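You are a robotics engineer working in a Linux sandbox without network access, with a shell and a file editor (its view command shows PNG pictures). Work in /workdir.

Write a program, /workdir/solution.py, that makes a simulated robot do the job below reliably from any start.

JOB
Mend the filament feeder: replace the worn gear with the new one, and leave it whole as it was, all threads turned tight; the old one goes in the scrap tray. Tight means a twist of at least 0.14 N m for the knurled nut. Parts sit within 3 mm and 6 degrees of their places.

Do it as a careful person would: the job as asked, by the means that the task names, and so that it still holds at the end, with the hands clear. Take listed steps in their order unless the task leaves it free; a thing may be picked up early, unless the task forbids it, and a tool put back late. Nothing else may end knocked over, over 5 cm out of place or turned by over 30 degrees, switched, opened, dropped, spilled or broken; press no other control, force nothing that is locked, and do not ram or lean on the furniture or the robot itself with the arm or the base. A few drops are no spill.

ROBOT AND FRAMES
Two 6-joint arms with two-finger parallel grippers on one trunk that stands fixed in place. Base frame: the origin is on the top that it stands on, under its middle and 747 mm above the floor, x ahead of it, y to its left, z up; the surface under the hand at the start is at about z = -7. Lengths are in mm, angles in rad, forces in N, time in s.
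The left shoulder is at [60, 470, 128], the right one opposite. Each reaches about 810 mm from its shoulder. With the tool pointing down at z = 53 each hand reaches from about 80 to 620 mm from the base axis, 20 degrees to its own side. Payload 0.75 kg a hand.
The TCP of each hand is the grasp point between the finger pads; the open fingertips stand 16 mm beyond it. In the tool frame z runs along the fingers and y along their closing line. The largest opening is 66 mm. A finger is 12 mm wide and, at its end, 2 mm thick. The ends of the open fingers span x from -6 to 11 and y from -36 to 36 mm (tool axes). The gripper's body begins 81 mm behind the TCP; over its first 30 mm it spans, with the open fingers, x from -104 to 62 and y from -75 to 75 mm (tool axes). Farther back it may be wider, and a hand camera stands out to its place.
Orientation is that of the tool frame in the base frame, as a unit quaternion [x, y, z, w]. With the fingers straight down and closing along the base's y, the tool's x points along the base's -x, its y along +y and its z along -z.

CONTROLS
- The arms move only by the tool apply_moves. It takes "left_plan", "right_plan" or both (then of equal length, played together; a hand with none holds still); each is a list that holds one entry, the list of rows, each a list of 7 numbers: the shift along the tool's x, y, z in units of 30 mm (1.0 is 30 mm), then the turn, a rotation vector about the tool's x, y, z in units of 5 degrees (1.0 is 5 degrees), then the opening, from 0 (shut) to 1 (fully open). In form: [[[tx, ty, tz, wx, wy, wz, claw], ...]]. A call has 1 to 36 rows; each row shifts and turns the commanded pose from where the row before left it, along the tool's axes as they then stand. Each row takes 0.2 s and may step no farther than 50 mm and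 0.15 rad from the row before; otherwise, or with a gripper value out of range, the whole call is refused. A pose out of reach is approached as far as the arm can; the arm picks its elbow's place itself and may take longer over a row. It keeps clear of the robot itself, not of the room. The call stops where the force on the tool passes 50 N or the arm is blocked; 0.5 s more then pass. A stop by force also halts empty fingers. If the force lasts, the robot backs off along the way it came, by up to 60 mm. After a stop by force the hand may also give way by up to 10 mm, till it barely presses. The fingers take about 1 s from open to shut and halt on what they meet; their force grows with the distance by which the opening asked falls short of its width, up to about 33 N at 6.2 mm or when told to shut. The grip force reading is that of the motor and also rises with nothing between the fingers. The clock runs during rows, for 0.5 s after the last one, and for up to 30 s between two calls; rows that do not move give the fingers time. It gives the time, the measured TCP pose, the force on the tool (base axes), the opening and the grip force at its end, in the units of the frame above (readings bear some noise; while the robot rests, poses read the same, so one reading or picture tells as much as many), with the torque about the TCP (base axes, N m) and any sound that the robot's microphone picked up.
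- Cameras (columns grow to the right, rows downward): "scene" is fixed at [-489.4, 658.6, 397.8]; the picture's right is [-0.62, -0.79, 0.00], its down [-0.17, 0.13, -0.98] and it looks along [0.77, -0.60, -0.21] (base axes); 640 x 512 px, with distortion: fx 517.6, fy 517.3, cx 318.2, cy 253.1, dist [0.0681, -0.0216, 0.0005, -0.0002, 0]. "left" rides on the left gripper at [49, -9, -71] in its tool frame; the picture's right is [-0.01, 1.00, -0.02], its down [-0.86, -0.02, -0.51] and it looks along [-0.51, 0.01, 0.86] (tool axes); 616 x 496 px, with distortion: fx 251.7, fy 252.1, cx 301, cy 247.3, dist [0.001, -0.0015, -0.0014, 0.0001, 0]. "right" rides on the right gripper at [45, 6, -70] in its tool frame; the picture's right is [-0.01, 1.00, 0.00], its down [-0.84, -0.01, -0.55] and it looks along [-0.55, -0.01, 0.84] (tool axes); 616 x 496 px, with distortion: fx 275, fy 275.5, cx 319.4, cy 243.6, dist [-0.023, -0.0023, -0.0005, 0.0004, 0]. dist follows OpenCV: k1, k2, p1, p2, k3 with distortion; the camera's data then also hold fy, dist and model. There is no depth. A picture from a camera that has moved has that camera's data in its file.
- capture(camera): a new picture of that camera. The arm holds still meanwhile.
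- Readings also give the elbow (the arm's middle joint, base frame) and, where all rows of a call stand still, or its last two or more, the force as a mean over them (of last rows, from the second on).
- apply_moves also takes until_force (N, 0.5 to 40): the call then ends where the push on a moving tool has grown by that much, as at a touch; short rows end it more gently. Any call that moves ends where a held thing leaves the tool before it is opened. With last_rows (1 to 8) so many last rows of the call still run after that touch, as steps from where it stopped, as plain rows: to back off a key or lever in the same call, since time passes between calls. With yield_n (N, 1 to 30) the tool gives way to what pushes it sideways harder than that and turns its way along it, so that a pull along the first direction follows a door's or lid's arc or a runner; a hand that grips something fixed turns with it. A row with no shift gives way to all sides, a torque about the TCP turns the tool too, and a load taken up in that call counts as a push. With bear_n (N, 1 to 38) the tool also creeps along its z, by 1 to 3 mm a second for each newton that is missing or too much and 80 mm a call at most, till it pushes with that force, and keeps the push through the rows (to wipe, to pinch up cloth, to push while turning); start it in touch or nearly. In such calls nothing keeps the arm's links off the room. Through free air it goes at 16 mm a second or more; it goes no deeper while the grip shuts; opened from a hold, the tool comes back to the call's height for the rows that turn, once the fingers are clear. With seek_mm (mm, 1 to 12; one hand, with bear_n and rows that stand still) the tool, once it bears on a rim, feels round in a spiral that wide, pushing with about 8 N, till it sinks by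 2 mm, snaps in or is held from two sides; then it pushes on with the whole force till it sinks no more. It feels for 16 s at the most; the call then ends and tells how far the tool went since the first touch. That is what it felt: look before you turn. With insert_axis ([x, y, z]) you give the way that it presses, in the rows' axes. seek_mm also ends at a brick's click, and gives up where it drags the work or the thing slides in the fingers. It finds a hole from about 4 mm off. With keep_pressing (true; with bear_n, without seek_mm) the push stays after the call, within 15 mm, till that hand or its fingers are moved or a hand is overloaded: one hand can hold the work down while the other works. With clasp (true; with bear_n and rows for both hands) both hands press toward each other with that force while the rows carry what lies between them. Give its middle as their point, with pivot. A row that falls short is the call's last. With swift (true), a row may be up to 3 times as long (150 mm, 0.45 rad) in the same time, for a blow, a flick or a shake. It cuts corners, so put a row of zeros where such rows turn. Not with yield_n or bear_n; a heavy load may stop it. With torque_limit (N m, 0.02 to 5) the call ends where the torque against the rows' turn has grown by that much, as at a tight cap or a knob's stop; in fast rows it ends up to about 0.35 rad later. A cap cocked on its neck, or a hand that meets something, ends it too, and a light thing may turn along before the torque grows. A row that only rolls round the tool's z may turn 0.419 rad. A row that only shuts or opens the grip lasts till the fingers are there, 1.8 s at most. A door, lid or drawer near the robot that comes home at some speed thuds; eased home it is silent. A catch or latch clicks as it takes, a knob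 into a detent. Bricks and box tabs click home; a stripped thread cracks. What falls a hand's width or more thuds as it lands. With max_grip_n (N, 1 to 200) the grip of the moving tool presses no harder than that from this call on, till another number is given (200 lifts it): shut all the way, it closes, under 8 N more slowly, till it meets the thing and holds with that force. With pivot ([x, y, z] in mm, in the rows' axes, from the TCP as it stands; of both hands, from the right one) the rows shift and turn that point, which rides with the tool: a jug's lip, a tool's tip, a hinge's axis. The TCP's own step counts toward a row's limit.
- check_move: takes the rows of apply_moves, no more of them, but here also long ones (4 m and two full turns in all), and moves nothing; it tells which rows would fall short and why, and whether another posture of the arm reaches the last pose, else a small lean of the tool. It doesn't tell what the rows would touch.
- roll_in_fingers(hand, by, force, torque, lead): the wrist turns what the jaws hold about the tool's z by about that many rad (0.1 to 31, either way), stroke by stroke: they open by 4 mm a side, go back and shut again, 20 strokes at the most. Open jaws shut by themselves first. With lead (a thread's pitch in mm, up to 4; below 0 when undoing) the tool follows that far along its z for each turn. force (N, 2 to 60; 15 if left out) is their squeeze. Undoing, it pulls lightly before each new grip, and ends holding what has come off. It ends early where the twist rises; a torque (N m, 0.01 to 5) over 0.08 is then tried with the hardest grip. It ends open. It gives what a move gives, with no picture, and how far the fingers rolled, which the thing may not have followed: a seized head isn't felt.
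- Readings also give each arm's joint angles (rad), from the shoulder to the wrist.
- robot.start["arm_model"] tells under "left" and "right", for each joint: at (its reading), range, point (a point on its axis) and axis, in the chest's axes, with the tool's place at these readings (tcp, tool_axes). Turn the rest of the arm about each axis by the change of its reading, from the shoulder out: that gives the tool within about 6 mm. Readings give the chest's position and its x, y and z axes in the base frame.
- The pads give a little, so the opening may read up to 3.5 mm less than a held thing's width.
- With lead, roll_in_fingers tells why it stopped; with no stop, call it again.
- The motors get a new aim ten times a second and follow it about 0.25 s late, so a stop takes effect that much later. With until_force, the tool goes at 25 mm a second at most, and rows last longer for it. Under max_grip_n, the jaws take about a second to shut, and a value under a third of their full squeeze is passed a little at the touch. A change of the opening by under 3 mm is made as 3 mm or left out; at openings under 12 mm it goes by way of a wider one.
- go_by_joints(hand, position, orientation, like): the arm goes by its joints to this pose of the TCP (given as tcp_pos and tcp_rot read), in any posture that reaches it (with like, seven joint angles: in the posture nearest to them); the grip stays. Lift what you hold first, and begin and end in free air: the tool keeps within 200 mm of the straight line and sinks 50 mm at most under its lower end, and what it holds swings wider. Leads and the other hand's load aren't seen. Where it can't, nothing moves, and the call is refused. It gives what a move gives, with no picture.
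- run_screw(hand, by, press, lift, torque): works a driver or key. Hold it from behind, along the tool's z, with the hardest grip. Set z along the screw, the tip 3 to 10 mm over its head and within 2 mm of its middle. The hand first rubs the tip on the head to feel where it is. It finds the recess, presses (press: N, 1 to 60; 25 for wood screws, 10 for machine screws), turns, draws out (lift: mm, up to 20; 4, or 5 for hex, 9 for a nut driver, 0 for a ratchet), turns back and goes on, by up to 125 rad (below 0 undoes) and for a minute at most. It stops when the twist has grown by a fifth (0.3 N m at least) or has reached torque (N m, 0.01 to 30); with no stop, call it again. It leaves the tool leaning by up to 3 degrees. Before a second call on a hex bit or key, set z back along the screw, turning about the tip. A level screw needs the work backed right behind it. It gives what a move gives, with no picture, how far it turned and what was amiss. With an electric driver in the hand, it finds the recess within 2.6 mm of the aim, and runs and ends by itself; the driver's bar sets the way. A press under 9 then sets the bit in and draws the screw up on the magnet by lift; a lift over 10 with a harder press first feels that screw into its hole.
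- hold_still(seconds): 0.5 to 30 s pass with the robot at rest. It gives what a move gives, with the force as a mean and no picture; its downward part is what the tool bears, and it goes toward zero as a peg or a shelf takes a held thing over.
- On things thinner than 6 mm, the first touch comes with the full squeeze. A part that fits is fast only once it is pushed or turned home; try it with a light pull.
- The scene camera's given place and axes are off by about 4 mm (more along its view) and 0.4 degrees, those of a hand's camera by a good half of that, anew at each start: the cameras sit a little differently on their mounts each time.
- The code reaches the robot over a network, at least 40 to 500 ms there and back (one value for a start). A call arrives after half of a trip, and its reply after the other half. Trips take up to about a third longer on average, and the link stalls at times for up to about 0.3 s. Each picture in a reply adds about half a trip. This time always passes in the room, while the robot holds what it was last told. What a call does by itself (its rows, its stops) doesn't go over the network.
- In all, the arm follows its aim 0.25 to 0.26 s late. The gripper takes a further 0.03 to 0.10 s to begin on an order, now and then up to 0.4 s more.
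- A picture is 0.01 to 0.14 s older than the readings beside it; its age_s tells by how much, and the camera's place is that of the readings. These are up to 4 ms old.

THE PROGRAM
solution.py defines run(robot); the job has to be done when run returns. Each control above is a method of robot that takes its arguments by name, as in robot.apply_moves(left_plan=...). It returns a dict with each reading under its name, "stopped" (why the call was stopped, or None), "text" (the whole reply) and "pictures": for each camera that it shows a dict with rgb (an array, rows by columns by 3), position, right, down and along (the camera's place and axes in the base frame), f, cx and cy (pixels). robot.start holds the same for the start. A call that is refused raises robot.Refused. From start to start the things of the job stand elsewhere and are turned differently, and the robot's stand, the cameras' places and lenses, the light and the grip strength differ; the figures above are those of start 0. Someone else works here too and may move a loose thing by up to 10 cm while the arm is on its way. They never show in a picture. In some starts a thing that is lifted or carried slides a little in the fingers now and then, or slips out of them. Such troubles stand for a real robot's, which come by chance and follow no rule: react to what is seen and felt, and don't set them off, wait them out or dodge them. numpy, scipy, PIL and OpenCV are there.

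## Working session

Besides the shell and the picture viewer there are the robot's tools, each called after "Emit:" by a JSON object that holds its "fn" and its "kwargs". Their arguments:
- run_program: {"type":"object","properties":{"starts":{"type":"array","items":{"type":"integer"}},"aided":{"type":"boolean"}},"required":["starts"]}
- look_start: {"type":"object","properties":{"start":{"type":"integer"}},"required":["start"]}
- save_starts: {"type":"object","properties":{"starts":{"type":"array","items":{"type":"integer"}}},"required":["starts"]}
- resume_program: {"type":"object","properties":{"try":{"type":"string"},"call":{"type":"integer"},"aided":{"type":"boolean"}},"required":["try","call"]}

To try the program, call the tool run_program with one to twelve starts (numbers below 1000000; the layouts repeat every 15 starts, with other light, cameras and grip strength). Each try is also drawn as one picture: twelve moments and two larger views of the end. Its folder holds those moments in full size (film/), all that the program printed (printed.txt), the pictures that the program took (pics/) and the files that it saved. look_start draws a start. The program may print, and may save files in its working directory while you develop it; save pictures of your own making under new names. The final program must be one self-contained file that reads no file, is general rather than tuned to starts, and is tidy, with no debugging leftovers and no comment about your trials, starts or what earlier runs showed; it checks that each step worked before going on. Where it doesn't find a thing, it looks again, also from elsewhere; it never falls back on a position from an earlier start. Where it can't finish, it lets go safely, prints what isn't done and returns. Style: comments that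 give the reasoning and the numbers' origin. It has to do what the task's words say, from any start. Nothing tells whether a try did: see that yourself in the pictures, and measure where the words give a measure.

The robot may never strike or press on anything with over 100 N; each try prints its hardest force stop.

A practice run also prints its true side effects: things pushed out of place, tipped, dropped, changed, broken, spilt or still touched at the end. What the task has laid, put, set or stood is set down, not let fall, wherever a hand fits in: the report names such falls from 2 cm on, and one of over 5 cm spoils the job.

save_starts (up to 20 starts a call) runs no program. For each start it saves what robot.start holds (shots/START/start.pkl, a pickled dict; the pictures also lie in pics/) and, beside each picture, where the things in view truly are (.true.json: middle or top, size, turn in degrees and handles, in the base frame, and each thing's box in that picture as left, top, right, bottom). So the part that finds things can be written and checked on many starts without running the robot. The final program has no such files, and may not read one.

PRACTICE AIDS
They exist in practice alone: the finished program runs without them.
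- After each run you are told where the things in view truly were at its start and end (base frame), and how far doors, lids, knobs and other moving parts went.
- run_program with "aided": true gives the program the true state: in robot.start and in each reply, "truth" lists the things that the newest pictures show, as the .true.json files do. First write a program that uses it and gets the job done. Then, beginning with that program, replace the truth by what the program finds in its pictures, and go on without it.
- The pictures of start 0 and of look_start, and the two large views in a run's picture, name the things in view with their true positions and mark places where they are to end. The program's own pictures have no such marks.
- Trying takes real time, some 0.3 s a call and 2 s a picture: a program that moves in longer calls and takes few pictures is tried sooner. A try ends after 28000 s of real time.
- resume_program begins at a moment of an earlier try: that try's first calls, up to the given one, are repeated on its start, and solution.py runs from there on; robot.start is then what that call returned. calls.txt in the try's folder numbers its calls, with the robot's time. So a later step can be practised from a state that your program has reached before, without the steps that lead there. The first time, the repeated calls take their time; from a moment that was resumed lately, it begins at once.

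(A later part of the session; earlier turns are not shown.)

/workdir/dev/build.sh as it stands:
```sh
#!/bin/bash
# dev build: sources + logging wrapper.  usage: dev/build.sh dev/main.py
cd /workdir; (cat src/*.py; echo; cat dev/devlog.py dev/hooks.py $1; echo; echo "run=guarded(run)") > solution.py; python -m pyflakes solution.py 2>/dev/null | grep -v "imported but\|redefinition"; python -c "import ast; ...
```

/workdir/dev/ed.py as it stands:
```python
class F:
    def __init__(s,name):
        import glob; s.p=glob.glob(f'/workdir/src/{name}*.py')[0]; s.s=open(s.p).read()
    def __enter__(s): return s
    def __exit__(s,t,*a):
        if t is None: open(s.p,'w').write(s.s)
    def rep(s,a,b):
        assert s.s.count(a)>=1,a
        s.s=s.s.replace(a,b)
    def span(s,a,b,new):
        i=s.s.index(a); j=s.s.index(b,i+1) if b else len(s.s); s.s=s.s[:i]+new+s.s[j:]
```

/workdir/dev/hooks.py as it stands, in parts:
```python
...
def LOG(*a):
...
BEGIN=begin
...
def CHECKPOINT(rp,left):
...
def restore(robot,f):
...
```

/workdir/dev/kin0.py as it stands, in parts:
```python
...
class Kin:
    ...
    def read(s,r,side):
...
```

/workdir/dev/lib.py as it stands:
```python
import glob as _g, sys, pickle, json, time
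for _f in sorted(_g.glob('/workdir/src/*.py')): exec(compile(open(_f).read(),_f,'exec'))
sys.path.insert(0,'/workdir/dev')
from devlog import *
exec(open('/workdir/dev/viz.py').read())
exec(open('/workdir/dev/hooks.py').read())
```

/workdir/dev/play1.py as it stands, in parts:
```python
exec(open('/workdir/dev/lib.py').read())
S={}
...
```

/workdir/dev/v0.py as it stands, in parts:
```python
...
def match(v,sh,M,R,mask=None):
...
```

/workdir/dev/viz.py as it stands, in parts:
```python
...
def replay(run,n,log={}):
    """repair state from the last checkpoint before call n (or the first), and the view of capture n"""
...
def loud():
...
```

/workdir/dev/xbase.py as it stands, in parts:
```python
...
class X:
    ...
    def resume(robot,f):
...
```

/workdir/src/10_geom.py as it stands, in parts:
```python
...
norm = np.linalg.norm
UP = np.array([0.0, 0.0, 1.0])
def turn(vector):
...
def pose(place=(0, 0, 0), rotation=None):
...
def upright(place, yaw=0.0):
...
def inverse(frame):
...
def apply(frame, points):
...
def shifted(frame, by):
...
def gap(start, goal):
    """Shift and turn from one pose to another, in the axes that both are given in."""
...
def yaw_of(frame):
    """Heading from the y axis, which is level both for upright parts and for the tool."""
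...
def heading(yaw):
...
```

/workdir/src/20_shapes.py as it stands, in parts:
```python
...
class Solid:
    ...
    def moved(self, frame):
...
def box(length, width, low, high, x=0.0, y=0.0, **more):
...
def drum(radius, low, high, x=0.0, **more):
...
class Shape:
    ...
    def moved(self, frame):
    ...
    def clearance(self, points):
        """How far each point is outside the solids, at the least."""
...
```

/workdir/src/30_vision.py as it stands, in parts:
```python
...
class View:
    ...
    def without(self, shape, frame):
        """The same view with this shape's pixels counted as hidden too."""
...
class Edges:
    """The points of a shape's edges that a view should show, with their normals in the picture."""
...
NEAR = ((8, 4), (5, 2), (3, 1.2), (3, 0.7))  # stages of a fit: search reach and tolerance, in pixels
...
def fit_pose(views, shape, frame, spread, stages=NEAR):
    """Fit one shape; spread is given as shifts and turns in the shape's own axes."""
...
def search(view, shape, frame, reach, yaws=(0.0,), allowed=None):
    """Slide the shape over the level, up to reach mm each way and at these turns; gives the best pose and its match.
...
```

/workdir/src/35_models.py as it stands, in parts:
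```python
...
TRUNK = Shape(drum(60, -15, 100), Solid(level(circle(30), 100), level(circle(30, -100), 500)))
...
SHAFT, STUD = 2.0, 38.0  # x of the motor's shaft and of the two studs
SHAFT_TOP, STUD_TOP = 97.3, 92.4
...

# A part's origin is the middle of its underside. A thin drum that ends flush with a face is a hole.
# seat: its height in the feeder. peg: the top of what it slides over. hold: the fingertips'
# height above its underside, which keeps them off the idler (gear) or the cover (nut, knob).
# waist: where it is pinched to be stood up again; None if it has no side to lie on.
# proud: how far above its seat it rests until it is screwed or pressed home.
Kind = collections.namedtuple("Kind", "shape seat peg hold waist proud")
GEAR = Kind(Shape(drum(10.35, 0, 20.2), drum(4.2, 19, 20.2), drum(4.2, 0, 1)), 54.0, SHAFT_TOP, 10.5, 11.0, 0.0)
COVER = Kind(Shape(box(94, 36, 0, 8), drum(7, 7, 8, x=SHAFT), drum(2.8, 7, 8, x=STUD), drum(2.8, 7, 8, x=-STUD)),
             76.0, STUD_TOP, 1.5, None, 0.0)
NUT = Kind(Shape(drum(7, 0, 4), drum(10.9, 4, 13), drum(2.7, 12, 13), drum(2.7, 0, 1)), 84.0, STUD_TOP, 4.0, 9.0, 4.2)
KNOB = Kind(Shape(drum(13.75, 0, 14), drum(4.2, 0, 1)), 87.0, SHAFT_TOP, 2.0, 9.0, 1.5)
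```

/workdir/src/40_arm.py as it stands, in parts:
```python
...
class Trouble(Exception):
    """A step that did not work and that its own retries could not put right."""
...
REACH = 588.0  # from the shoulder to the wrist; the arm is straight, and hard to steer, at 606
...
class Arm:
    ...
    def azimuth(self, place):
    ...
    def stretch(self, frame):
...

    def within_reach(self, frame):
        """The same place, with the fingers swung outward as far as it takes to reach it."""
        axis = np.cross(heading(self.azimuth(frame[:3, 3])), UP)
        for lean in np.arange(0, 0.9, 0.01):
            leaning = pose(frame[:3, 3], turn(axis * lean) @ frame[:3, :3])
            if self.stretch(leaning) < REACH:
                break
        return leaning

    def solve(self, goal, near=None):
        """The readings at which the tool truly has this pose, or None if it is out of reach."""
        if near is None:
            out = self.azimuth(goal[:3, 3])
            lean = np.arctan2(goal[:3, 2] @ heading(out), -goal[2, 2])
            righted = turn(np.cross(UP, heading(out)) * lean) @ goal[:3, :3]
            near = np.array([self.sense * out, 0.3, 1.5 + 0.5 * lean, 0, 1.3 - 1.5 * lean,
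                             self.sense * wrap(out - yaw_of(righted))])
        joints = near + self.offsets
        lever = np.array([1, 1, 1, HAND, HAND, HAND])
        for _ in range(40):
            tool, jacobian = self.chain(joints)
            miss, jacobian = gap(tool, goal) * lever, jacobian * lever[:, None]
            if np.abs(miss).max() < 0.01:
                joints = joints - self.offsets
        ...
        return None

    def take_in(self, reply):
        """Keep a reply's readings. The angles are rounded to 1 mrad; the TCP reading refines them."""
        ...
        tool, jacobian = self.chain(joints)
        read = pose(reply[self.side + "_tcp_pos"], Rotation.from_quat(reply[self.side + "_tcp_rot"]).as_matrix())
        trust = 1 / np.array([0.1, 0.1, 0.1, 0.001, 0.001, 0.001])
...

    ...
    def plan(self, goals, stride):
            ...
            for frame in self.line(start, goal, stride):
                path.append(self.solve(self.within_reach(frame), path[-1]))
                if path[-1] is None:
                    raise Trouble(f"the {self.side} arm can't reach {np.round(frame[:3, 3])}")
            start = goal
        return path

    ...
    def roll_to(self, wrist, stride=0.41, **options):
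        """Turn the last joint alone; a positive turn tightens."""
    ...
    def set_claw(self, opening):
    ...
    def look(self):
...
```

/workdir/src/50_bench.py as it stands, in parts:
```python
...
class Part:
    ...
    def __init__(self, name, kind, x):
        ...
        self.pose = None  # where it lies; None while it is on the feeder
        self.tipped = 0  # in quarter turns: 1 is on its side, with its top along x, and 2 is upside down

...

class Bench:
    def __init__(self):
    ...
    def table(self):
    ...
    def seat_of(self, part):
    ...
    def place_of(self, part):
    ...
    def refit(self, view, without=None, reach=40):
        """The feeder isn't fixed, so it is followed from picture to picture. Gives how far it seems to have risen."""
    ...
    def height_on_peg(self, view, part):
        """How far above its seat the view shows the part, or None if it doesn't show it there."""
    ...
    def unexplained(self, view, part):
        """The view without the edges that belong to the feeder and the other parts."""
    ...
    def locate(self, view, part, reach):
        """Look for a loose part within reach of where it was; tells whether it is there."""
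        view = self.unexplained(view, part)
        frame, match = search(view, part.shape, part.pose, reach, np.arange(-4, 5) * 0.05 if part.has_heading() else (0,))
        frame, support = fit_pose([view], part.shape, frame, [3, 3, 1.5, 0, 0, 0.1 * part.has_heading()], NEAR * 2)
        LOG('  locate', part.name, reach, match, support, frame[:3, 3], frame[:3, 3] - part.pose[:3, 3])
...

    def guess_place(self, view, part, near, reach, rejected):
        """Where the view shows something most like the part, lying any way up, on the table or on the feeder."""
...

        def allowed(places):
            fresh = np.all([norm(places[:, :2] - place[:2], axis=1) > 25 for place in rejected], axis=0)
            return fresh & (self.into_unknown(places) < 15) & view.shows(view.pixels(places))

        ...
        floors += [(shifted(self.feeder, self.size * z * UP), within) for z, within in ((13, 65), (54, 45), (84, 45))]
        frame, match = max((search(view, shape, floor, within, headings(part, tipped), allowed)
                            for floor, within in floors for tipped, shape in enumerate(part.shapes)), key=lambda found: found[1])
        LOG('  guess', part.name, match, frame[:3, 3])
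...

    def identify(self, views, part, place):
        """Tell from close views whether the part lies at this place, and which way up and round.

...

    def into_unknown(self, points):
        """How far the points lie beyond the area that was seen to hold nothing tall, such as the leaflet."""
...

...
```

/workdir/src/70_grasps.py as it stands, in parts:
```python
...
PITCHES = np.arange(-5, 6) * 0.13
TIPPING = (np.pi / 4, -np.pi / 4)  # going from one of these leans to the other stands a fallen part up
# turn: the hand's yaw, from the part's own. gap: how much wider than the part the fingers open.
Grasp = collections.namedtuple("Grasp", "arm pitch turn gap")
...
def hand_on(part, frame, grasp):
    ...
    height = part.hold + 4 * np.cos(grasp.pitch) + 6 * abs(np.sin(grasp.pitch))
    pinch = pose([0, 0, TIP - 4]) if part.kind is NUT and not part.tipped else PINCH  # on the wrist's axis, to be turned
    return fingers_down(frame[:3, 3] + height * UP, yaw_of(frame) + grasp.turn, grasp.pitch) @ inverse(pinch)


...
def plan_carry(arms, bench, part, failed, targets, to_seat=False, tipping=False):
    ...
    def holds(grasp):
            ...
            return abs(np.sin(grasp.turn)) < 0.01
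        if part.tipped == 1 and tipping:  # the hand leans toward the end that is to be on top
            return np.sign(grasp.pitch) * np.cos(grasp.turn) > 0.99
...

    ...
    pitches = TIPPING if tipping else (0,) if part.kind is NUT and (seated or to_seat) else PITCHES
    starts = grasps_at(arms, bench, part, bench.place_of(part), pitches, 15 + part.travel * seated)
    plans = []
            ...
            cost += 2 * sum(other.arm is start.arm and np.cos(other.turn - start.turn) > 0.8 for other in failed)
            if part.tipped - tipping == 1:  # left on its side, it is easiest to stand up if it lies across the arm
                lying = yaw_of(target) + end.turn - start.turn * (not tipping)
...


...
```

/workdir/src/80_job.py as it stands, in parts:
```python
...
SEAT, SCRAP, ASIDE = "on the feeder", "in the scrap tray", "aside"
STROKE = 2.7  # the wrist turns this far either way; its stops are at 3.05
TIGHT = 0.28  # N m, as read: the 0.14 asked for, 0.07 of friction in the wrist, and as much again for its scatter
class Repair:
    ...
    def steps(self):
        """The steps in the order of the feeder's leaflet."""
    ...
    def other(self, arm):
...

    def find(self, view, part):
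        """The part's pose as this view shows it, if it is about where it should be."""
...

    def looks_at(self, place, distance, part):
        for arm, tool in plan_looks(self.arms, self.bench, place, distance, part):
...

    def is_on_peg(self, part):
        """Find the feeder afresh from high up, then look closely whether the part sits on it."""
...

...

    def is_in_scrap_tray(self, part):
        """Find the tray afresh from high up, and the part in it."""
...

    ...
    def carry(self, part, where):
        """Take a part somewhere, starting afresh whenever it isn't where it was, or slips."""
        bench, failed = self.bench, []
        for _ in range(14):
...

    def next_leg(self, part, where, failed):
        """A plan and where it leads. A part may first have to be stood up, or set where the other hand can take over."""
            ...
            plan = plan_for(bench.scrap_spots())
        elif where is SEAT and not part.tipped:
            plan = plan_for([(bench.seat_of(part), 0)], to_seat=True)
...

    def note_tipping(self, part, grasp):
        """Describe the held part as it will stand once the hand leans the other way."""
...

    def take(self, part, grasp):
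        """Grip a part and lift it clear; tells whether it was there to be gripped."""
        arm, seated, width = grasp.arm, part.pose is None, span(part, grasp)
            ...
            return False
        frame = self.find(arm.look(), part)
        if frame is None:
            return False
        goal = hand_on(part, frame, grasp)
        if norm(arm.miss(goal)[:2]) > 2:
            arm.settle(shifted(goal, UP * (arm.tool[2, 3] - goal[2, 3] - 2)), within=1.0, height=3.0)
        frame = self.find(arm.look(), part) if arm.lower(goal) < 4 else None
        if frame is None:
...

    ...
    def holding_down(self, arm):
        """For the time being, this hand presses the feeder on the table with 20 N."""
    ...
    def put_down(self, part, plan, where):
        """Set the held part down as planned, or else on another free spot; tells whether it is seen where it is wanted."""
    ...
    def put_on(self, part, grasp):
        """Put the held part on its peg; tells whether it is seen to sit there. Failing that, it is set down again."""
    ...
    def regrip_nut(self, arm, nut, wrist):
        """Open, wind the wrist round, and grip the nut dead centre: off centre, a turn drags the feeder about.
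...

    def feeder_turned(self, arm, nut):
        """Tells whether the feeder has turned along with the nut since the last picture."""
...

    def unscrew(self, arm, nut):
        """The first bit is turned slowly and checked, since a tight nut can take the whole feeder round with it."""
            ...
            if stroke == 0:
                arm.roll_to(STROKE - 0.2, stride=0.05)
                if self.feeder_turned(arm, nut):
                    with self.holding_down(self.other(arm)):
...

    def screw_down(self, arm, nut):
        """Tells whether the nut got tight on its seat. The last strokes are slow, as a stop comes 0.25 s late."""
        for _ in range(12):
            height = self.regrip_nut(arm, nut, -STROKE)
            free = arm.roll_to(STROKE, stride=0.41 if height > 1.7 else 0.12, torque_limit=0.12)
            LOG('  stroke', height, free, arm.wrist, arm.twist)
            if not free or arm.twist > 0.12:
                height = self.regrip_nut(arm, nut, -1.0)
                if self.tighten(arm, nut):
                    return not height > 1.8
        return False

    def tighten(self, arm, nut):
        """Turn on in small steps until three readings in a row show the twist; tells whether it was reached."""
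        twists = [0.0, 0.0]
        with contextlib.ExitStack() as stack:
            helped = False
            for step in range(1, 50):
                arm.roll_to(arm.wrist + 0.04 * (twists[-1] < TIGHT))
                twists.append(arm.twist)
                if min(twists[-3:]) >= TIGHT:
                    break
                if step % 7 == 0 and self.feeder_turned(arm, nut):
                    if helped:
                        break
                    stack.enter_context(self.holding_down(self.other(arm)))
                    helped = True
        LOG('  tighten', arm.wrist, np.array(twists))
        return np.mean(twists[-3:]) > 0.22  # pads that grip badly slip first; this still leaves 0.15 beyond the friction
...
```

```bash
cd /workdir && cat > dev/fmove.py <<'EOF'
# where does the feeder move (from the refits)
import sys,re,numpy as np
for d in sys.argv[1:]:
    last=None; ctx=''; print(d[5:],end=': ')
    for l in open(d+'/out.txt'):
        if '=== carry' in l: ctx=l.split('carry')[1].strip()[:16]
        m=re.match(r'(\d+)   refit [\d.]+ \[(.*)\] (\S+)',l)
        if m:
            p=np.r_[np.array(m[2].split(),float)[:2],float(m[3])]
            if last is not None:
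                e=p-last; e[2]=(e[2]+180)%360-180
                if np.abs(e).max()>2.2: print(f'{m[1]} {ctx} {e.round().astype(int)};',end=' ')
            last=p
    print()
EOF
python dev/fmove.py runs/025* runs/024*
```

```text
025_start4: 485 first nut on the [0 3 1]; 565 first nut on the [ -6   1 -11]; 628 second nut on th [-1 -7  1]; 711 second nut on th [ 2 -1 -3]; 
025_start6: 84 knob aside 0 [-2  2 -1]; 
025_start7: 580 cover on the fee [ 1 -5  0]; 
025_start9: 603 first nut on the [ 0  0 -3]; 755 second nut on th [-3 -2 -5]; 
024_start1: 
024_start2: 478 first nut on the [ 1 -4 -2]; 
024_start3: 85 knob aside 0 [0 6 0]; 
024_start8: 642 knob on the feed [-1 -5 -1]; 
```

```bash
cd /workdir && python dev/tight.py runs/025_start4 runs/025_start9; grep "refit\|stroke\|holding" runs/025_start4/out.txt | awk '$1>480 && $1<745' | cut -c1-70 | tr -s ' ' | tr '\n' '|'; echo; awk '$1>=457 && $1<=466 || $1>=516 && $1<=522' runs/025_start6/out.txt | cut -c1-150
```

```text
025_start4: 0/0/-0.08 0/0/-0.05 0/0/0.10 1/0/0.18 2/0/0.21 3/1/0.19 4/1/0.27 7/1/0.22 6/3/0.27 8/4/0.25 9/5/0.22 9/7/0.20 10/8/0.21 10/10/0.24 10/12/0.27 11/13/0.26 -51/13/0.01 -51/13/-0.11 12/13/0.19 12/13/0.15 12/13/0.03 12/13/-0.03 12/13/0.00 12/13/-0.26 13/13/-0.15 13/13/0.37 13/13/0.30 13/13/0.27 14/13/0.32 15/13/0.24 16/13/0.41 16/13/0.35 17/13/0.26 18/13/0.44 18/13/0.36 18/13/0.30 19/13/-0.11 18/14/-0.02 -52/14/-0.20 -52/14/-0.01 -52/14/-0.01 19/14/-0.01 
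025_start4: 0/0/0.07 0/0/-0.06 0/0/-0.04 0/0/0.08 0/0/0.12 0/0/0.24 2/0/0.23 3/1/0.27 5/1/0.23 7/1/0.26 8/2/0.35 8/2/0.24 9/3/0.25 10/4/0.25 11/4/0.33 12/4/0.22 12/4/0.04 12/5/0.03 12/5/0.16 12/5/0.11 12/5/0.06 12/5/-0.01 12/5/-0.25 12/5/-0.44 12/5/-0.44 12/5/0.24 13/5/0.33 14/5/0.28 14/5/0.24 15/5/0.39 16/5/0.31 16/5/0.29 16/5/-0.20 17/5/-0.04 17/5/-0.17 17/5/-0.01 17/5/-0.01 17/5/-0.04 
025_start9: 0/0/-0.16 0/0/0.00 -1/1/0.25 2/1/0.16 2/2/0.22 4/2/0.29 5/2/0.26 5/3/0.25 5/4/0.29 6/4/0.02 6/4/-0.02 7/4/0.01 7/4/0.04 7/4/-0.06 7/4/-0.05 7/4/-0.10 7/4/-0.12 7/4/0.06 7/4/0.28 7/4/0.18 7/4/0.28 7/4/0.23 8/4/0.23 8/4/0.11 8/4/0.20 8/4/0.11 8/4/0.13 8/4/0.05 8/4/0.02 8/4/0.02 8/4/0.05 8/4/0.23 9/4/0.31 9/4/0.26 10/4/0.25 12/4/0.36 13/4/0.28 13/4/0.24 14/4/0.40 15/4/0.30 15/4/0.24 16/4/0.41 17/4/0.32 17/4/0.28 17/4/0.03 17/4/-0.02 18/4/0.02 18/4/-0.02 18/4/0.02 18/4/0.04 
025_start9: 0/0/-0.05 0/0/-0.04 0/0/0.10 0/0/0.12 0/0/-0.08 0/0/-0.02 0/0/0.08 1/0/0.20 1/0/0.26 2/0/0.28 2/0/0.19 3/1/0.28 3/1/0.16 3/2/0.34 3/2/0.28 4/2/0.25 4/3/0.34 4/3/0.26 5/5/0.20 5/6/0.34 6/6/0.32 6/6/0.25 7/7/0.28 7/7/-0.01 8/7/-0.03 8/7/-0.01 8/7/0.04 8/7/0.01 8/7/-0.07 8/7/0.01 8/7/-0.09 8/7/0.01 8/7/0.05 8/7/0.35 9/7/0.27 9/7/0.41 10/7/0.33 10/7/0.22 11/7/0.42 12/7/0.27 13/7/0.42 13/7/0.35 13/7/0.29 14/7/0.04 14/7/-0.06 14/7/-0.01 15/7/0.02 15/7/0.00 15/7/-0.03 
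485 refit 0.64 [146.61 102.72 -8.52] 82.35|490 refit 0.7 [146.59 101.91 -10.93] 82.0|494 stroke 4.03 True 2.7 0.0|498 refit 0.68 [146.79 102.42 -11.17] 81.68|503 stroke 3.27 True 2.69 0.07|507 refit 0.68 [147.04 102.85 -10.95] 81.26|510 stroke 2.91 True 2.69 0.01|514 refit 0.69 [147.32 103.87 -11.06] 81.13|517 stroke 2.31 True 2.7 -0.02|521 refit 0.68 [147.44 104.34 -10.86] 80.85|525 stroke 1.52 True 2.7 0.0|529 refit 0.68 [146.96 104.71 -10.79] 81.21|533 stroke 0.92 True 2.7 0.02|537 refit 0.68 [146.47 105.72 -10.93] 81.67|540 stroke 0.32 False -0.1 -0.08|544 refit 0.66 [146.81 105.91 -10.74] 81.58|557 refit 0.66 [146.68 106.93 -12.04] 79.51|565 refit 0.68 [141.13 107.85 -11.88] 68.92|575 holding [-43.48 -20.43 54.12] [-0.6 7.6 25.7]|583 refit 0.68 [140.98 107.8 -12.02] 68.75|596 refit 0.7 [140.89 108.23 -11.35] 68.18|616 refit 0.73 [140.08 108.66 -12.38] 68.5|628 refit 0.65 [138.98 101.4 -12.53] 69.62|636 refit 0.69 [139.23 101.95 -12.61] 69.58|641 stroke 5.11 True 2.69 0.03|645 refit 0.7 [139.27 101.78 -12.66] 69.53|648 stroke 4.55 True 2.7 0.0|652 refit 0.69 [138.53 102.13 -12.73] 69.02|655 stroke 3.89 True 2.7 0.01|659 refit 0.68 [138.27 101.59 -12.73] 68.38|664 stroke 3.39 True 2.69 0.0|668 refit 0.68 [137.06 103.15 -12.58] 67.13|671 stroke 2.52 True 2.69 0.04|675 refit 0.68 [136.81 103.68 -12.48] 66.7|680 stroke 1.97 True 2.69 0.02|684 refit 0.66 [136.32 104.51 -12.6 ] 66.24|688 stroke 1.3 False 0.05 0.07|692 refit 0.71 [136. 104.43 -11.5 ] 65.73|703 refit 0.69 [136.28 104.36 -11.58] 64.77|711 refit 0.68 [138.02 103.28 -11.56] 61.67|721 holding [-42.38 -22.02 54.67] [ 1. 12. 37.2]|737 refit 0.69 [138.08 102.47 -11.94] 61.02|
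457 HUNTED worn gear 0 [207.34  -6.02   4.17] [(array([211., 192.,   4.]), 82.0, 0), (array([207.,  -8.,  13.]), -19.0, 0)]
457 === carry worn gear in the scrap tray 0
457   plan 1.19 right 0.0 165 45 [ 270.9  -132.5    -5.89] t 869.1
462   locate worn gear 12 0.27 0.43 [207.19  -6.27   3.58] [-0.15 -0.25 -0.59]
464   locate worn gear 12 0.28 0.38 [206.72  -6.53   3.51] [-0.48 -0.26 -0.07]
464   not lowered, or not seen [-0.36 -0.67  0.77]
464 HUNT worn gear [207.19  -6.27   3.58]
516 HUNTED worn gear 0 [207.35  -6.04   4.38] [(array([211., 192.,   4.]), 82.0, 0), (array([207.,  -8.,  13.]), -19.0, 0)]
516 === carry worn gear in the scrap tray 0
516   plan 3.21 right 0.0 165 45 [ 270.9  -132.5    -5.89] t 1005.4
521   locate worn gear 12 0.25 0.39 [207.16  -6.47   3.68] [-0.19 -0.43 -0.7 ]
521 HUNT worn gear [207.35  -6.04   4.38]
```

```bash
cd /workdir && cat > /tmp/e.py <<'EOF'
exec(open('/workdir/dev/ed.py').read())
with F('35') as f:
    f.span("# A part's origin",None,'''# A part's origin is the middle of its underside. A thin drum that ends flush with a face is a hole.
Kind = collections.namedtuple("Kind", [
    "shape",
    "seat",   # its height in the feeder
    "peg",    # the top of what it slides over
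    "proud",  # how far above its seat it rests until it is screwed or pressed home
    "hold",   # the fingertips' height above its underside: off the idler (gear) or the cover (nut, knob)
    "waist",  # the height at which it is pinched to be stood up again
    "tilts",  # the tilts, in degrees, at which it can come to rest; a gear or cover is the same either way up
])
GEAR = Kind(Shape(drum(10.35, 0, 20.2), drum(4.2, 19, 20.2), drum(4.2, 0, 1)),
            seat=54, peg=SHAFT_TOP, proud=0, hold=10.5, waist=11, tilts=(0, 90))
COVER = Kind(Shape(box(94, 36, 0, 8), drum(7, 7, 8, x=SHAFT), drum(2.8, 7, 8, x=STUD), drum(2.8, 7, 8, x=-STUD)),
             seat=76, peg=STUD_TOP, proud=0, hold=1.5, waist=4, tilts=(0,))
NUT = Kind(Shape(drum(7, 0, 4), drum(10.9, 4, 13), drum(2.7, 12, 13), drum(2.7, 0, 1)),
           seat=84, peg=STUD_TOP, proud=4.2, hold=4, waist=9, tilts=(0, 45, 90, 180))
KNOB = Kind(Shape(drum(13.75, 0, 14), drum(4.2, 0, 1)),
            seat=87, peg=SHAFT_TOP, proud=1.5, hold=2, waist=9, tilts=(0, 90, 180))


''')
with F('50') as f:
    f.span('        self.tipped = 0','class Bench','''        self.tilt = 0  # in degrees, with its top toward x

    def resize(self, size):
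        shape = self.kind.shape.moved(np.diag([size, size, size, 1]))
        self.seat = pose(size * np.array([self.x, 0, self.kind.seat]))
        self.seated_shape = shape.moved(self.seat)
        self.length, self.width, self.height = np.ptp(shape.corners, axis=0)
        self.travel = size * (self.kind.peg - self.kind.seat)  # from its seat till it is free
        self.rests, self.holds, self.shapes = {}, {}, {}
        for tilt in self.kind.tilts:
            tilted = pose(rotation=turn([0, np.radians(tilt), 0]))
            waist, lowest = apply(tilted, size * self.kind.waist * UP), apply(tilted, shape.corners)[:, 2].min()
            self.rests[tilt] = shifted(tilted, [-waist[0], 0, -lowest])
            self.holds[tilt] = max(waist[2] - lowest - 6.5, 1.5) if tilt else size * self.kind.hold
            self.shapes[tilt] = shape.moved(self.rests[tilt])

    @property
    def shape(self):
        return self.shapes[self.tilt]

    @property
    def hold(self):
        return self.holds[self.tilt]

    def has_heading(self, tilt):
        return self.kind is COVER or tilt in (45, 90)

    def headings(self, tilt):
        """The turns to try in a search: steps that move the part's ends by about 3 mm, until its outline repeats."""
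        return np.arange(0, np.pi * (1 + (tilt == 45)), 6 / self.length) if self.has_heading(tilt) else (0,)


''')
    f.rep('''        frame, match = search(view, part.shape, part.pose, reach, np.arange(-4, 5) * 0.05 if part.has_heading() else (0,))
        frame, support = fit_pose([view], part.shape, frame, [3, 3, 1.5, 0, 0, 0.1 * part.has_heading()], NEAR * 2)''',
'''        turns = part.has_heading(part.tilt)
        frame, match = search(view, part.shape, part.pose, reach, np.arange(-4, 5) * 0.05 if turns else (0,))
        frame, support = fit_pose([view], part.shape, frame, [3, 3, 1.5, 0, 0, 0.1 * turns], NEAR * 2)''')
    f.rep('''            return fresh & (self.into_unknown(places) < 15) & view''','''            return fresh & (self.into_unknown(places) < 15) & (TRUNK.clearance(places) > 8) & view''')
    f.rep('''headings(part, tipped), allowed)
                            for floor, within in floors for tipped, shape in enumerate(part.shapes))''','''part.headings(tilt), allowed)
                            for floor, within in floors for tilt, shape in part.shapes.items())''')
    f.span('    def identify','    def into_unknown','''    def identify(self, views, part):
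        """Tell from close views whether a loose part lies about where it is thought to, and which way up and round.

        Ways are compared by their total of well matched edges, as some differ only in showing a hole or a hub."""
        views, fits = [self.unexplained(view, part) for view in views], []
        for (tilt, shape), view in itertools.product(part.shapes.items(), views):
            start, _ = search(view, shape, upright(part.pose[:3, 3]), 14, part.headings(tilt))
            turns, middle = part.has_heading(tilt), shape.corners[:, 0].min() + shape.corners[:, 0].max()
            for way in (pose(), upright([middle, 0, 0], np.pi))[:1 + turns]:
                frame, support = fit_pose(views, shape, start @ way, [4, 4, 5, 0, 0, 0.2 * turns], NEAR[:3] * 2)
                if support > 0.5:
                    fits.append(((support - 0.4) * sum(Edges(view, shape, frame).votes.sum() for view in views), tilt, frame))
        if fits:
            _, part.tilt, part.pose = max(fits, key=lambda found: found[0])
        LOG('  identify', part.name, part.tilt, part.pose[:3, 3], np.degrees(yaw_of(part.pose)), sorted({(round(f[0]), f[1]) for f in fits})[::-1][:4])
        return bool(fits)

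''')
with F('70') as f:
    f.rep('''TIPPING = (np.pi / 4, -np.pi / 4)  # going from one of these leans to the other stands a fallen part up
''','')
    f.rep('part.kind is NUT and not part.tipped','part.kind is NUT and not part.tilt')
    f.span('''        if part.tipped == 1 and tipping''','''    starts = grasps_at''','''        if not part.has_heading(part.tilt):
            return True
        if tipping:  # the hand leans toward the end that is to be on top
            return np.sign(grasp.pitch) * np.cos(grasp.turn) > 0.99
        return abs(np.sin(grasp.turn * (1 + (part.tilt == 90)))) < 0.01  # by its sides, or by its faces if they are upright

    seated, tipped_by = part.pose is None, min(part.tilt, 90) * tipping
    pitches = np.radians([tipped_by, -tipped_by]) / 2 if tipping else (0,) if part.kind is NUT and (seated or to_seat) else PITCHES
''')
    f.rep('if part.tipped - tipping == 1:','if part.tilt - tipped_by in (45, 90):')
with F('40') as f:
    f.span('    def within_reach','    def solve(self','')
    f.rep('''    def take_in(self''','''    def solve_leaning(self, frame, near):
        """The same for this place, with the fingers swung outward as far as it takes to reach it."""
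        axis = np.cross(heading(self.azimuth(frame[:3, 3])), UP)
        for lean in np.arange(0, 0.9, 0.01):
            leaning = pose(frame[:3, 3], turn(axis * lean) @ frame[:3, :3])
            joints = self.solve(leaning, near) if self.stretch(leaning) < REACH else None
            if joints is not None:
                return joints
        raise Trouble(f"the {self.side} arm can't reach {np.round(frame[:3, 3])}")

    def take_in(self''')
    f.span('                path.append(self.solve(self.within','            start = goal\n','''                path.append(self.solve_leaning(frame, path[-1]))
''')
with F('80') as f:
    f.span('    def find(self','    def looks_at','''    def find(self, view, part, sure=False):
        """The part's pose as this view shows it, or None. If sure, other views have just shown that it is still there."""
        bench = self.bench
        if part.pose is not None:
            return part.pose if bench.locate(view, part, 12) or sure else None
        bench.refit(view)
        height = bench.height_on_peg(view, part)
        return shifted(bench.seat_of(part), (height or 0) * UP) if height is not None or sure else None

''')
    f.span('    def is_on_peg','    def is_in_scrap','''    def is_there(self, part):
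        """Look closely, from several sides, whether the part is where it is thought to be."""
        bench = self.bench
        if part.pose is not None:
            return bench.identify(list(self.looks_at(part.pose[:3, 3], 70, part)), part)
        for view in self.looks_at(bench.feeder[:3, 3], 220, part):  # the feeder itself may have been moved
            if bench.refit(view, part, reach=110) is not None:
                break
        return any(bench.refit(view, part) is not None and bench.height_on_peg(view, part) is not None
                   for view in self.looks_at(bench.seat_of(part)[:3, 3], 70, part))

    def hunt(self, part):
        """Find a part that was moved or has fallen. Looks from high up give guesses, and close ones check them."""
        bench = self.bench
        last, rejected = bench.place_of(part)[:3, 3], []
        LOG('HUNT', part.name, last)
        part.pose = upright(last)
        # Things are moved by up to 100 mm, but a fallen part may roll anywhere.
        for middle, reach in ((last, 120), (last, 250), ((300, 250), 250), ((300, -250), 250), ((0, 250), 200), ((0, -250), 200)):
            for view in self.looks_at([*middle[:2], bench.table], 130 + reach / 2, part):
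                place = bench.guess_place(view, part, middle, reach, rejected)
                if place is not None:
                    part.pose = upright(place)
                    if self.is_there(part):
                        return
                    rejected.append(place)
        raise Trouble(f"the {part.name} is nowhere to be seen")

''')
    f.span('        bench, failed = self.bench, []','    def next_leg','''        bench, failed, sure = self.bench, [], False
        for _ in range(14):
            LOG('=== carry', part.name, where, part.tilt)
            plan, leg = self.next_leg(part, where, failed)
            try:
                if self.take(part, plan.start, sure) and self.deliver(part, plan, leg):
                    if leg is where:
                        return
                    continue
                failed.append(plan.start)
            except Slip:
                self.note_slip(part, plan.start.arm)
            sure = self.is_there(part)
            if not sure:
                self.hunt(part)
            if where is ASIDE and bench.place_of(part)[2, 3] < bench.table + 8:
                return
        raise Trouble(f"the {part.name} could not be put {where}")

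''')
    f.rep('not part.tipped','not part.tilt')
    f.span('    def note_tipping','        """Grip a part and lift','''    def note_slip(self, part, arm):
        """The first guess is that it fell straight down, be that onto its peg or onto the table."""
        LOG('SLIP', part.name, arm.tool[:3, 3])
        place = (arm.tool @ self.grip)[:2, 3]
        over_peg = norm(place - self.bench.seat_of(part)[:2, 3]) < 25
        part.pose, part.tilt = None if over_peg else upright([*place, self.bench.table]), 0
        arm.set_claw(part.width + 8)  # the fingers may have shut on the peg

    def deliver(self, part, plan, where):
        if plan.end.pitch != plan.start.pitch:  # describe it as it will stand once the hand leans the other way
            tool, tilt = plan.start.arm.tool, max(part.tilt - 90, 0)
            frame = upright((tool @ self.grip)[:3, 3], yaw_of(tool) + np.pi * (plan.start.pitch < 0))
            self.grip, part.tilt = inverse(tool) @ frame @ part.rests[part.tilt] @ inverse(part.rests[tilt]), tilt
        return self.put_on(part, plan.end) if where is SEAT else self.put_down(part, plan, where)

    def take(self, part, grasp, sure):
''')
    f.rep('''        frame = self.find(arm.look(), part)
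        if frame is None:
            return False
        goal''','''        frame = self.find(arm.look(), part, sure)
        if frame is None:
            return False
        goal''')
    f.rep('self.find(arm.look(), part) if arm.lower','self.find(arm.look(), part, sure) if arm.lower')
    f.span('    def feeder_turned','    def unscrew','''    def feeder_turned(self, arm, nut, before):
        """Tells whether the feeder has turned along with the nut; the pictures tell its yaw to about 0.005 rad."""
        self.bench.refit(arm.look().without(nut.shape, arm.tool @ self.grip), nut)
        return abs(gap(before, self.bench.feeder)[5]) > 0.025

''')
    f.rep('''                arm.roll_to(STROKE - 0.2, stride=0.05)
                if self.feeder_turned(arm, nut):''','''                arm.roll_to(STROKE - 0.2, stride=0.05)
                if self.feeder_turned(arm, nut, self.bench.feeder):''')
    f.span('    def screw_down','\n\ndef run','''    def screw_down(self, arm, nut):
        """Tells whether the nut got tight on its seat.

        A stop comes 0.25 s late and a light feeder turns along at 0.15 N m, so the last strokes are slow and stop early.
        That can happen by chance, too, so the nut is down only if the next stroke stops at once."""
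        for _ in range(20):
            height = self.regrip_nut(arm, nut, -STROKE)
            stride, limit = (0.41, 0.12) if height > 1.9 else (0.12, 0.05)
            arm.roll_to(STROKE, stride=stride, torque_limit=limit)
            LOG('  stroke', height, arm.wrist, arm.twist)
            if arm.wrist < 0.8 - STROKE and self.tighten(arm, nut):
                return not height > 1.9
        return False

    def tighten(self, arm, nut):
        """Turn on in small steps until three readings in a row show the twist; tells whether it was reached."""
        self.regrip_nut(arm, nut, -1.0)
        twists, feeder, helped = [0.0, 0.0], self.bench.feeder, False
        with contextlib.ExitStack() as stack:
            while min(twists[-3:]) < TIGHT and len(twists) < 60:
                arm.roll_to(arm.wrist + 0.04 * (twists[-1] < TIGHT))
                twists.append(arm.twist)
                if not helped and len(twists) % 2 and self.feeder_turned(arm, nut, feeder):
                    stack.enter_context(self.holding_down(self.other(arm)))
                    helped = True
        LOG('  tighten', arm.wrist, np.array(twists))
        return np.mean(twists[-3:]) > 0.22  # pads that grip badly slip first; this still leaves 0.15 beyond the friction
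''')
s=open('/workdir/dev/hooks.py').read().replace('.tipped','.tilt'); open('/workdir/dev/hooks.py','w').write(s)
s=open('/workdir/dev/inject.py').read().replace('.tipped','.tilt'); open('/workdir/dev/inject.py','w').write(s)
EOF
python /tmp/e.py; grep -n "tipped\b\|within_reach\|TIPPING" src/*; dev/build.sh
cat > /tmp/t.py <<'EOF'
exec(open('/workdir/dev/lib.py').read()); loud()
import re
for run,n,name,place in (('025_start7',719,3+1,[245.33,244.91,-5.2]),('025_start7',394,4,[246.25,236.62,-5.15]),('025_start4',215,3,[305.76,56.35,-9.19]),('025_start6',226,3,[99.5,-34,2.41]),('025_start6',336,4,[57.2,-29.9,-7.4]),('025_start9',191,3,[440.19,-135.92,-8.21]),('025_start7',1055,4,[169,-131.4,-5.2]),('025_start7',344,4,[113,165.5,-5.2]),('025_start7',1108,4,[-134.5,51.5,-5.2])):
    V=[]; m=n
    for k in range(3): rp,a,v=replay(run,m); V.append(v); m=v.n-1
    p=rp.bench.parts[name]; p.pose=upright(place); t=time.time(); rp.bench.identify(V,p); print(round(time.time()-t,1))
EOF
python /tmp/t.py
```

```text
Traceback (most recent call last):
  File "/tmp/t.py", line 6, in <module>
    p=rp.bench.parts[name]; p.pose=upright(place); t=time.time(); rp.bench.identify(V,p); print(round(time.time()-t,1))
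                                                                  ~~~~~~~~~~~~~~~~~^^^^^
  File "/workdir/src/50_bench.py", line 191, in identify
    views, fits = [self.unexplained(view, part) for view in views], []
                   ~~~~~~~~~~~~~~~~^^^^^^^^^^^^
  File "/workdir/src/50_bench.py", line 156, in unexplained
    view = view.without(other.shape, other.pose)
                        ^^^^^^^^^^^
  File "/workdir/src/50_bench.py", line 69, in shape
    return self.shapes[self.tilt]
           ~~~~~~~~~~~^^^^^^^^^^^
KeyError: 2
```

```bash
cd /workdir && sed -i 's/p.pose,p.tilt=q/p.pose,p.tilt=q[0],{1:90,2:180}.get(q[1],q[1])/' dev/hooks.py && python /tmp/t.py; grep CHECKP runs/025_start4/out.txt runs/025_start7/out.txt | cut -d: -f2 | tr '\n' ' '
cat > dev/mkresume.sh <<'EOF'
#!/bin/bash
# usage: mkresume.sh run call nsteps [extra.py]
cat $4 - > /tmp/resume.py <<E2
def run(robot):
    robot=BEGIN(robot); rp,left=restore(robot,'$1/ck$2.pkl'); steps=list(rp.steps())[-left:]
    if 'PRE' in globals(): PRE(rp)
    for name,f in steps[:$3]:
        f(); left-=1; CHECKPOINT(rp,left)
E2
/workdir/dev/build.sh /tmp/resume.py
EOF
chmod +x dev/mkresume.sh
```

```text
   identify second nut 45 [243.28 244.82  -7.82] 133.41 [(60, 45), (18, 0)]
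0.9
   identify second nut 45 [243.34 244.88  -7.99] 133.37 [(60, 45), (22, 0)]
0.9
   identify first nut 90 [307.3   57.66 -12.83] 51.26 [(54, 90), (29, 90)]
0.7
   identify first nut 0 [ 98.92 -32.95 -10.63] -0.0 [(43, 0), (19, 0)]
0.9
   identify second nut 0 [ 56.96 -28.87 -10.94] -0.0 [(48, 0)]
0.9
   identify first nut 90 [ 442.36 -137.17  -12.53] 81.27 [(59, 90), (40, 90), (39, 90), (23, 45)]
1.0
   identify second nut 0 [ 169.  -131.4   -5.2] -0.0 []
0.9
   identify second nut 0 [113.  165.5  -5.2] -0.0 []
0.9
   identify second nut 0 [-134.5   51.5   -5.2] -0.0 []
0.7
57 CHECKPOINT 11 107 CHECKPOINT 10 216 CHECKPOINT 9 316 CHECKPOINT 8 346 CHECKPOINT 7 380 CHECKPOINT 6 416 CHECKPOINT 5 438 CHECKPOINT 4 596 CHECKPOINT 3 737 CHECKPOINT 2 773 CHECKPOINT 1 779 CHECKPOINT 0 56 CHECKPOINT 11 116 CHECKPOINT 10 213 CHECKPOINT 9 395 CHECKPOINT 8 424 CHECKPOINT 7 460 CHECKPOINT 6 553 CHECKPOINT 5 580 CHECKPOINT 4 692 CHECKPOINT 3 
```

```bash
cd /workdir && cat > dev/mkresume.sh <<'EOF'
#!/bin/bash
# usage: mkresume.sh "run:call:nsteps ..." [extra.py]   (the checkpoint is picked by the robot's time)
cat $2 - > /tmp/resume.py <<E2
def run(robot):
    robot=BEGIN(robot); opts=[]
    for o in '$1'.split():
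        r,c,n=o.split(':'); rp,left=restore(robot,f'{r}/ck{c}.pkl')
        opts.append((sum(norm(np.subtract(a.reply[a.side+'_tcp_pos'],robot.start[a.side+'_tcp_pos'])) for a in rp.arms),rp,left,int(n)))
    e,rp,left,n=min(opts,key=lambda o:o[0]); LOG('resumed',e); steps=list(rp.steps())[-left:]
    if 'PRE' in globals(): PRE(rp)
    for name,f in steps[:n]:
        f(); left-=1; CHECKPOINT(rp,left)
E2
/workdir/dev/build.sh /tmp/resume.py | grep -v PRE
EOF
dev/mkresume.sh "025_start7:692:3 025_start4:438:2"
```

```text
(no output)
```

Emit:
{"fn": "resume_program", "kwargs": {"try": "025_start7", "call": 692, "aided": true}}

```text
start 7: the program ran to its end; ended at 1866 s after 317 calls; force stops 0; side effects: none; picture: runs/026_start7/film.png
truly, at the start (base frame, mm): feeder body middle [196.0, 55.0, 43.0], turned -171.0 degrees; idler bearing middle [215.0, 58.0, 54.0], turned -171.0 degrees; new gear middle [268.0, -82.0, 9.0], turned -75.0 degrees; feeder cover middle [196.0, 55.0, 74.0], turned -171.0 degrees; knurled nut middle [234.0, 61.0, 85.0], turned -171.0 degrees; feed knob middle [194.0, 55.0, 88.0], turned -171.0 degrees; worn gear middle [194.0, 55.0, 58.0], turned -171.0 degrees; scrap tray top [34.0, 174.0, -2.0], turned 137.0 degrees; parts tray middle [256.0, -156.0, 0.0], turned 125.0 degrees; scrap tray middle [34.0, 174.0, 4.0], turned 137.0 degrees
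truly, at the end (base frame, mm): feeder body middle [197.0, 62.0, 43.0], turned -176.0 degrees; idler bearing middle [216.0, 63.0, 54.0], turned -176.0 degrees; new gear middle [195.0, 62.0, 58.0], turned 79.0 degrees; feeder cover middle [197.0, 61.0, 74.0], turned -176.0 degrees; knurled nut middle [235.0, 65.0, 85.0], turned 155.0 degrees; knurled nut middle [160.0, 59.0, 85.0], turned 20.0 degrees; feed knob middle [195.0, 62.0, 88.0], turned 29.0 degrees; worn gear middle [35.0, 173.0, 8.0], turned 92.0 degrees; scrap tray top [34.0, 174.0, -2.0], turned 137.0 degrees; scrap tray middle [34.0, 174.0, 4.0], turned 137.0 degrees; clicker case middle [-171.0, 352.0, 5.0], turned -150.0 degrees; leaflet middle [-128.0, -157.0, 127.0], turned 126.0 degrees; parts tray middle [257.0, -157.0, 0.0], turned 124.0 degrees; toy crab middle [-328.0, 276.0, 6.0], turned -117.0 degrees
```

Emit:
{"fn": "resume_program", "kwargs": {"try": "025_start4", "call": 438, "aided": true}}

```text
start 4: the program ran to its end; ended at 1465 s after 360 calls; force stops 3, the hardest at 50 N; side effects: ex cover is still touched; picture: runs/027_start4/film.png
truly, at the start (base frame, mm): feeder body middle [151.0, 99.0, 38.0], turned 81.0 degrees; idler bearing middle [148.0, 82.0, 49.0], turned 81.0 degrees; new gear middle [95.0, -96.0, 5.0], turned -50.0 degrees; feeder cover middle [151.0, 99.0, 69.0], turned 81.0 degrees; knurled nut middle [145.0, 63.0, 79.0], turned 81.0 degrees; knurled nut middle [156.0, 135.0, 79.0], turned -17.0 degrees; feed knob middle [151.0, 101.0, 82.0], turned 81.0 degrees; worn gear middle [151.0, 101.0, 53.0], turned 81.0 degrees; clicker case middle [169.0, 601.0, 3.0], turned 176.0 degrees; scrap tray middle [35.0, 276.0,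 1.0], turned 98.0 degrees
truly, at the end (base frame, mm): feeder body middle [130.0, 162.0, 38.0], turned 65.0 degrees; idler bearing middle [122.0, 146.0, 49.0], turned 65.0 degrees; new gear middle [130.0, 164.0, 53.0], turned -74.0 degrees; feeder cover middle [129.0, 162.0, 69.0], turned 65.0 degrees; knurled nut middle [114.0, 129.0, 79.0], turned 170.0 degrees; knurled nut middle [145.0, 195.0, 79.0], turned -172.0 degrees; feed knob middle [292.0, 145.0, -1.0], turned 92.0 degrees; scrap tray middle [35.0, 276.0, 1.0], turned 98.0 degrees; parts tray middle [36.0, -137.0, -3.0], turned 92.0 degrees; leaflet middle [-204.0, 42.0, 124.0], turned 92.0 degrees
CRASH
```

```bash
cd /workdir && grep "stroke\|tighten\|=== \|snap" runs/026_start7/out.txt | cut -c1-200; echo; grep "stroke\|tighten\|hold\|swung\|  ! " runs/027_start4/out.txt | grep -v "torque grew" | cut -c1-200; tail -22 runs/027_start4/out.txt | grep "line\|Trouble" | cut -c1-200| sed 's/.*line//' | tr '\n' ' '; python dev/fmove.py runs/026* runs/027*
```

```text
0 === carry second nut on the feeder 0
23 === carry second nut on the feeder 45
45 === carry second nut on the feeder 0
81   stroke 4.81 2.69 0.05
90   stroke 4.1 2.69 0.06
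99   stroke 3.46 2.69 0.01
107   stroke 2.84 2.69 -0.01
116   stroke 2.17 2.69 0.02
125   stroke 1.61 2.7 0.03
133   stroke 0.87 -1.81 -0.12
140   stroke 0.89 -2.56 -0.17
201   tighten -0.33 [0.   0.   0.07 0.19 0.21 0.18 0.24 0.21 0.27 0.27 0.29 0.2  0.27 0.32 0.23 0.31 0.26 0.26 0.33 0.03 0.28 0.26 0.38 0.26 0.39 0.26 0.43 0.34 0.29]
204 === carry knob on the feeder 180
227 === carry knob on the feeder 90
252 === carry knob on the feeder 90
277 === carry knob on the feeder 0
309     ! left  {'heard': 'snap'}
309   press 28 [1.06 1.48 1.11] [ 2.2 -5.4 31.8] snap

58   stroke 4.01 2.69 0.03
66   stroke 3.57 2.69 0.06
73   stroke 3.11 2.69 0.06
82   stroke 2.3 2.69 -0.01
90   stroke 1.61 2.7 0.04
98   stroke 0.98 2.69 -0.01
107   stroke 0.38 -0.17 -0.08
115   stroke 0.13 -2.59 -0.17
133   hold 6.11 [-36.54 -19.23  59.93] [ 1.37  0.4   2.11  0.06 -0.53  1.53]
135   swung [ 1.36 -0.35  2.47  0.05 -0.52  1.54] [ 1.37 -0.36  2.47  0.06 -0.53  1.53] None
143   holding [-36.92 -16.97  54.52] [ 0.7  9.8 29.4]
164   swung [ 0.26 -0.32  1.63  0.06  1.84  0.24] [ 0.26 -0.33  1.62  0.06  1.85  0.23] None
165   tighten -0.46 [0.   0.   0.14 0.2  0.2  0.16 0.24 0.27 0.22 0.21 0.32 0.25 0.28 0.23 0.36 0.26 0.37 0.27 0.37 0.27 0.43 0.27 0.39 0.29 0.3 ]
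207   stroke 4.87 2.7 0.04
216   stroke 4.66 2.7 0.04
223   stroke 4.1 2.7 0.04
230   stroke 3.35 2.69 0.06
240   stroke 2.55 2.69 -0.01
248   stroke 1.84 2.69 0.07
255   stroke 1.28 -0.44 -0.09
263   stroke 0.99 -2.67 -0.09
299   hold 6.81 [-29.81 -19.23  59.93] [ 1.09  0.55  1.91 -1.16 -0.91  2.19]
301   swung [ 0.85 -0.06  2.14 -1.38 -1.05  2.21] [ 0.85 -0.06  2.14 -1.37 -1.06  2.21] None
302     ! right stopped in row 7 (right hand): the force on the tool passed its limit at 50 N (the readings are from after the {}
303     ! right stopped in row 9 (right hand): the force on the tool passed its limit at 50 N (the readings are from after the {}
304     ! right stopped in row 29 (right hand): the force on the tool passed its limit at 50 N (the readings are from after th {}
309   holding [-122.22 -110.43   45.92] [0.  0.8 2.8]
354   swung [ 0.26 -0.31  1.63  0.06  1.84  0.24] [ 0.26 -0.32  1.62  0.06  1.84  0.24] None
355   tighten 0.67 [ 0.    0.    0.16  0.21  0.19  0.16  0.15  0.07 -0.04  0.02  0.1   0.14  0.19  0.21  0.27  0.25  0.24  0.28  0.2   0.27  0.25  0.19  0.22  0.19  0.19  0.17  0.19  0.18  0.21  0.24 
360     ! left  {'left hand out of reach, approached as far as the arm can': 'row 4 (row 4: joint 6 at its end (1 is at the shoulder); short by 3.0 mm and 0.07 rad)'}
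 1863, in run  1749, in fasten  1764, in screw_down  1716, in regrip_nut  685, in settle  601, in move  563, in plan  517, in solve_leaning     raise Trouble(f"the {self.side} arm can't reach {np.round(frame[:3, 3])}") <run_path>.Trouble: the left arm can't reach [116. 108.  87.] 026_start7: 176 second nut on th [ 0  1 -3]; 
027_start4: 197 second nut on th [-5 -2 -2]; 359 second nut on th [-5 46  0]; 
```

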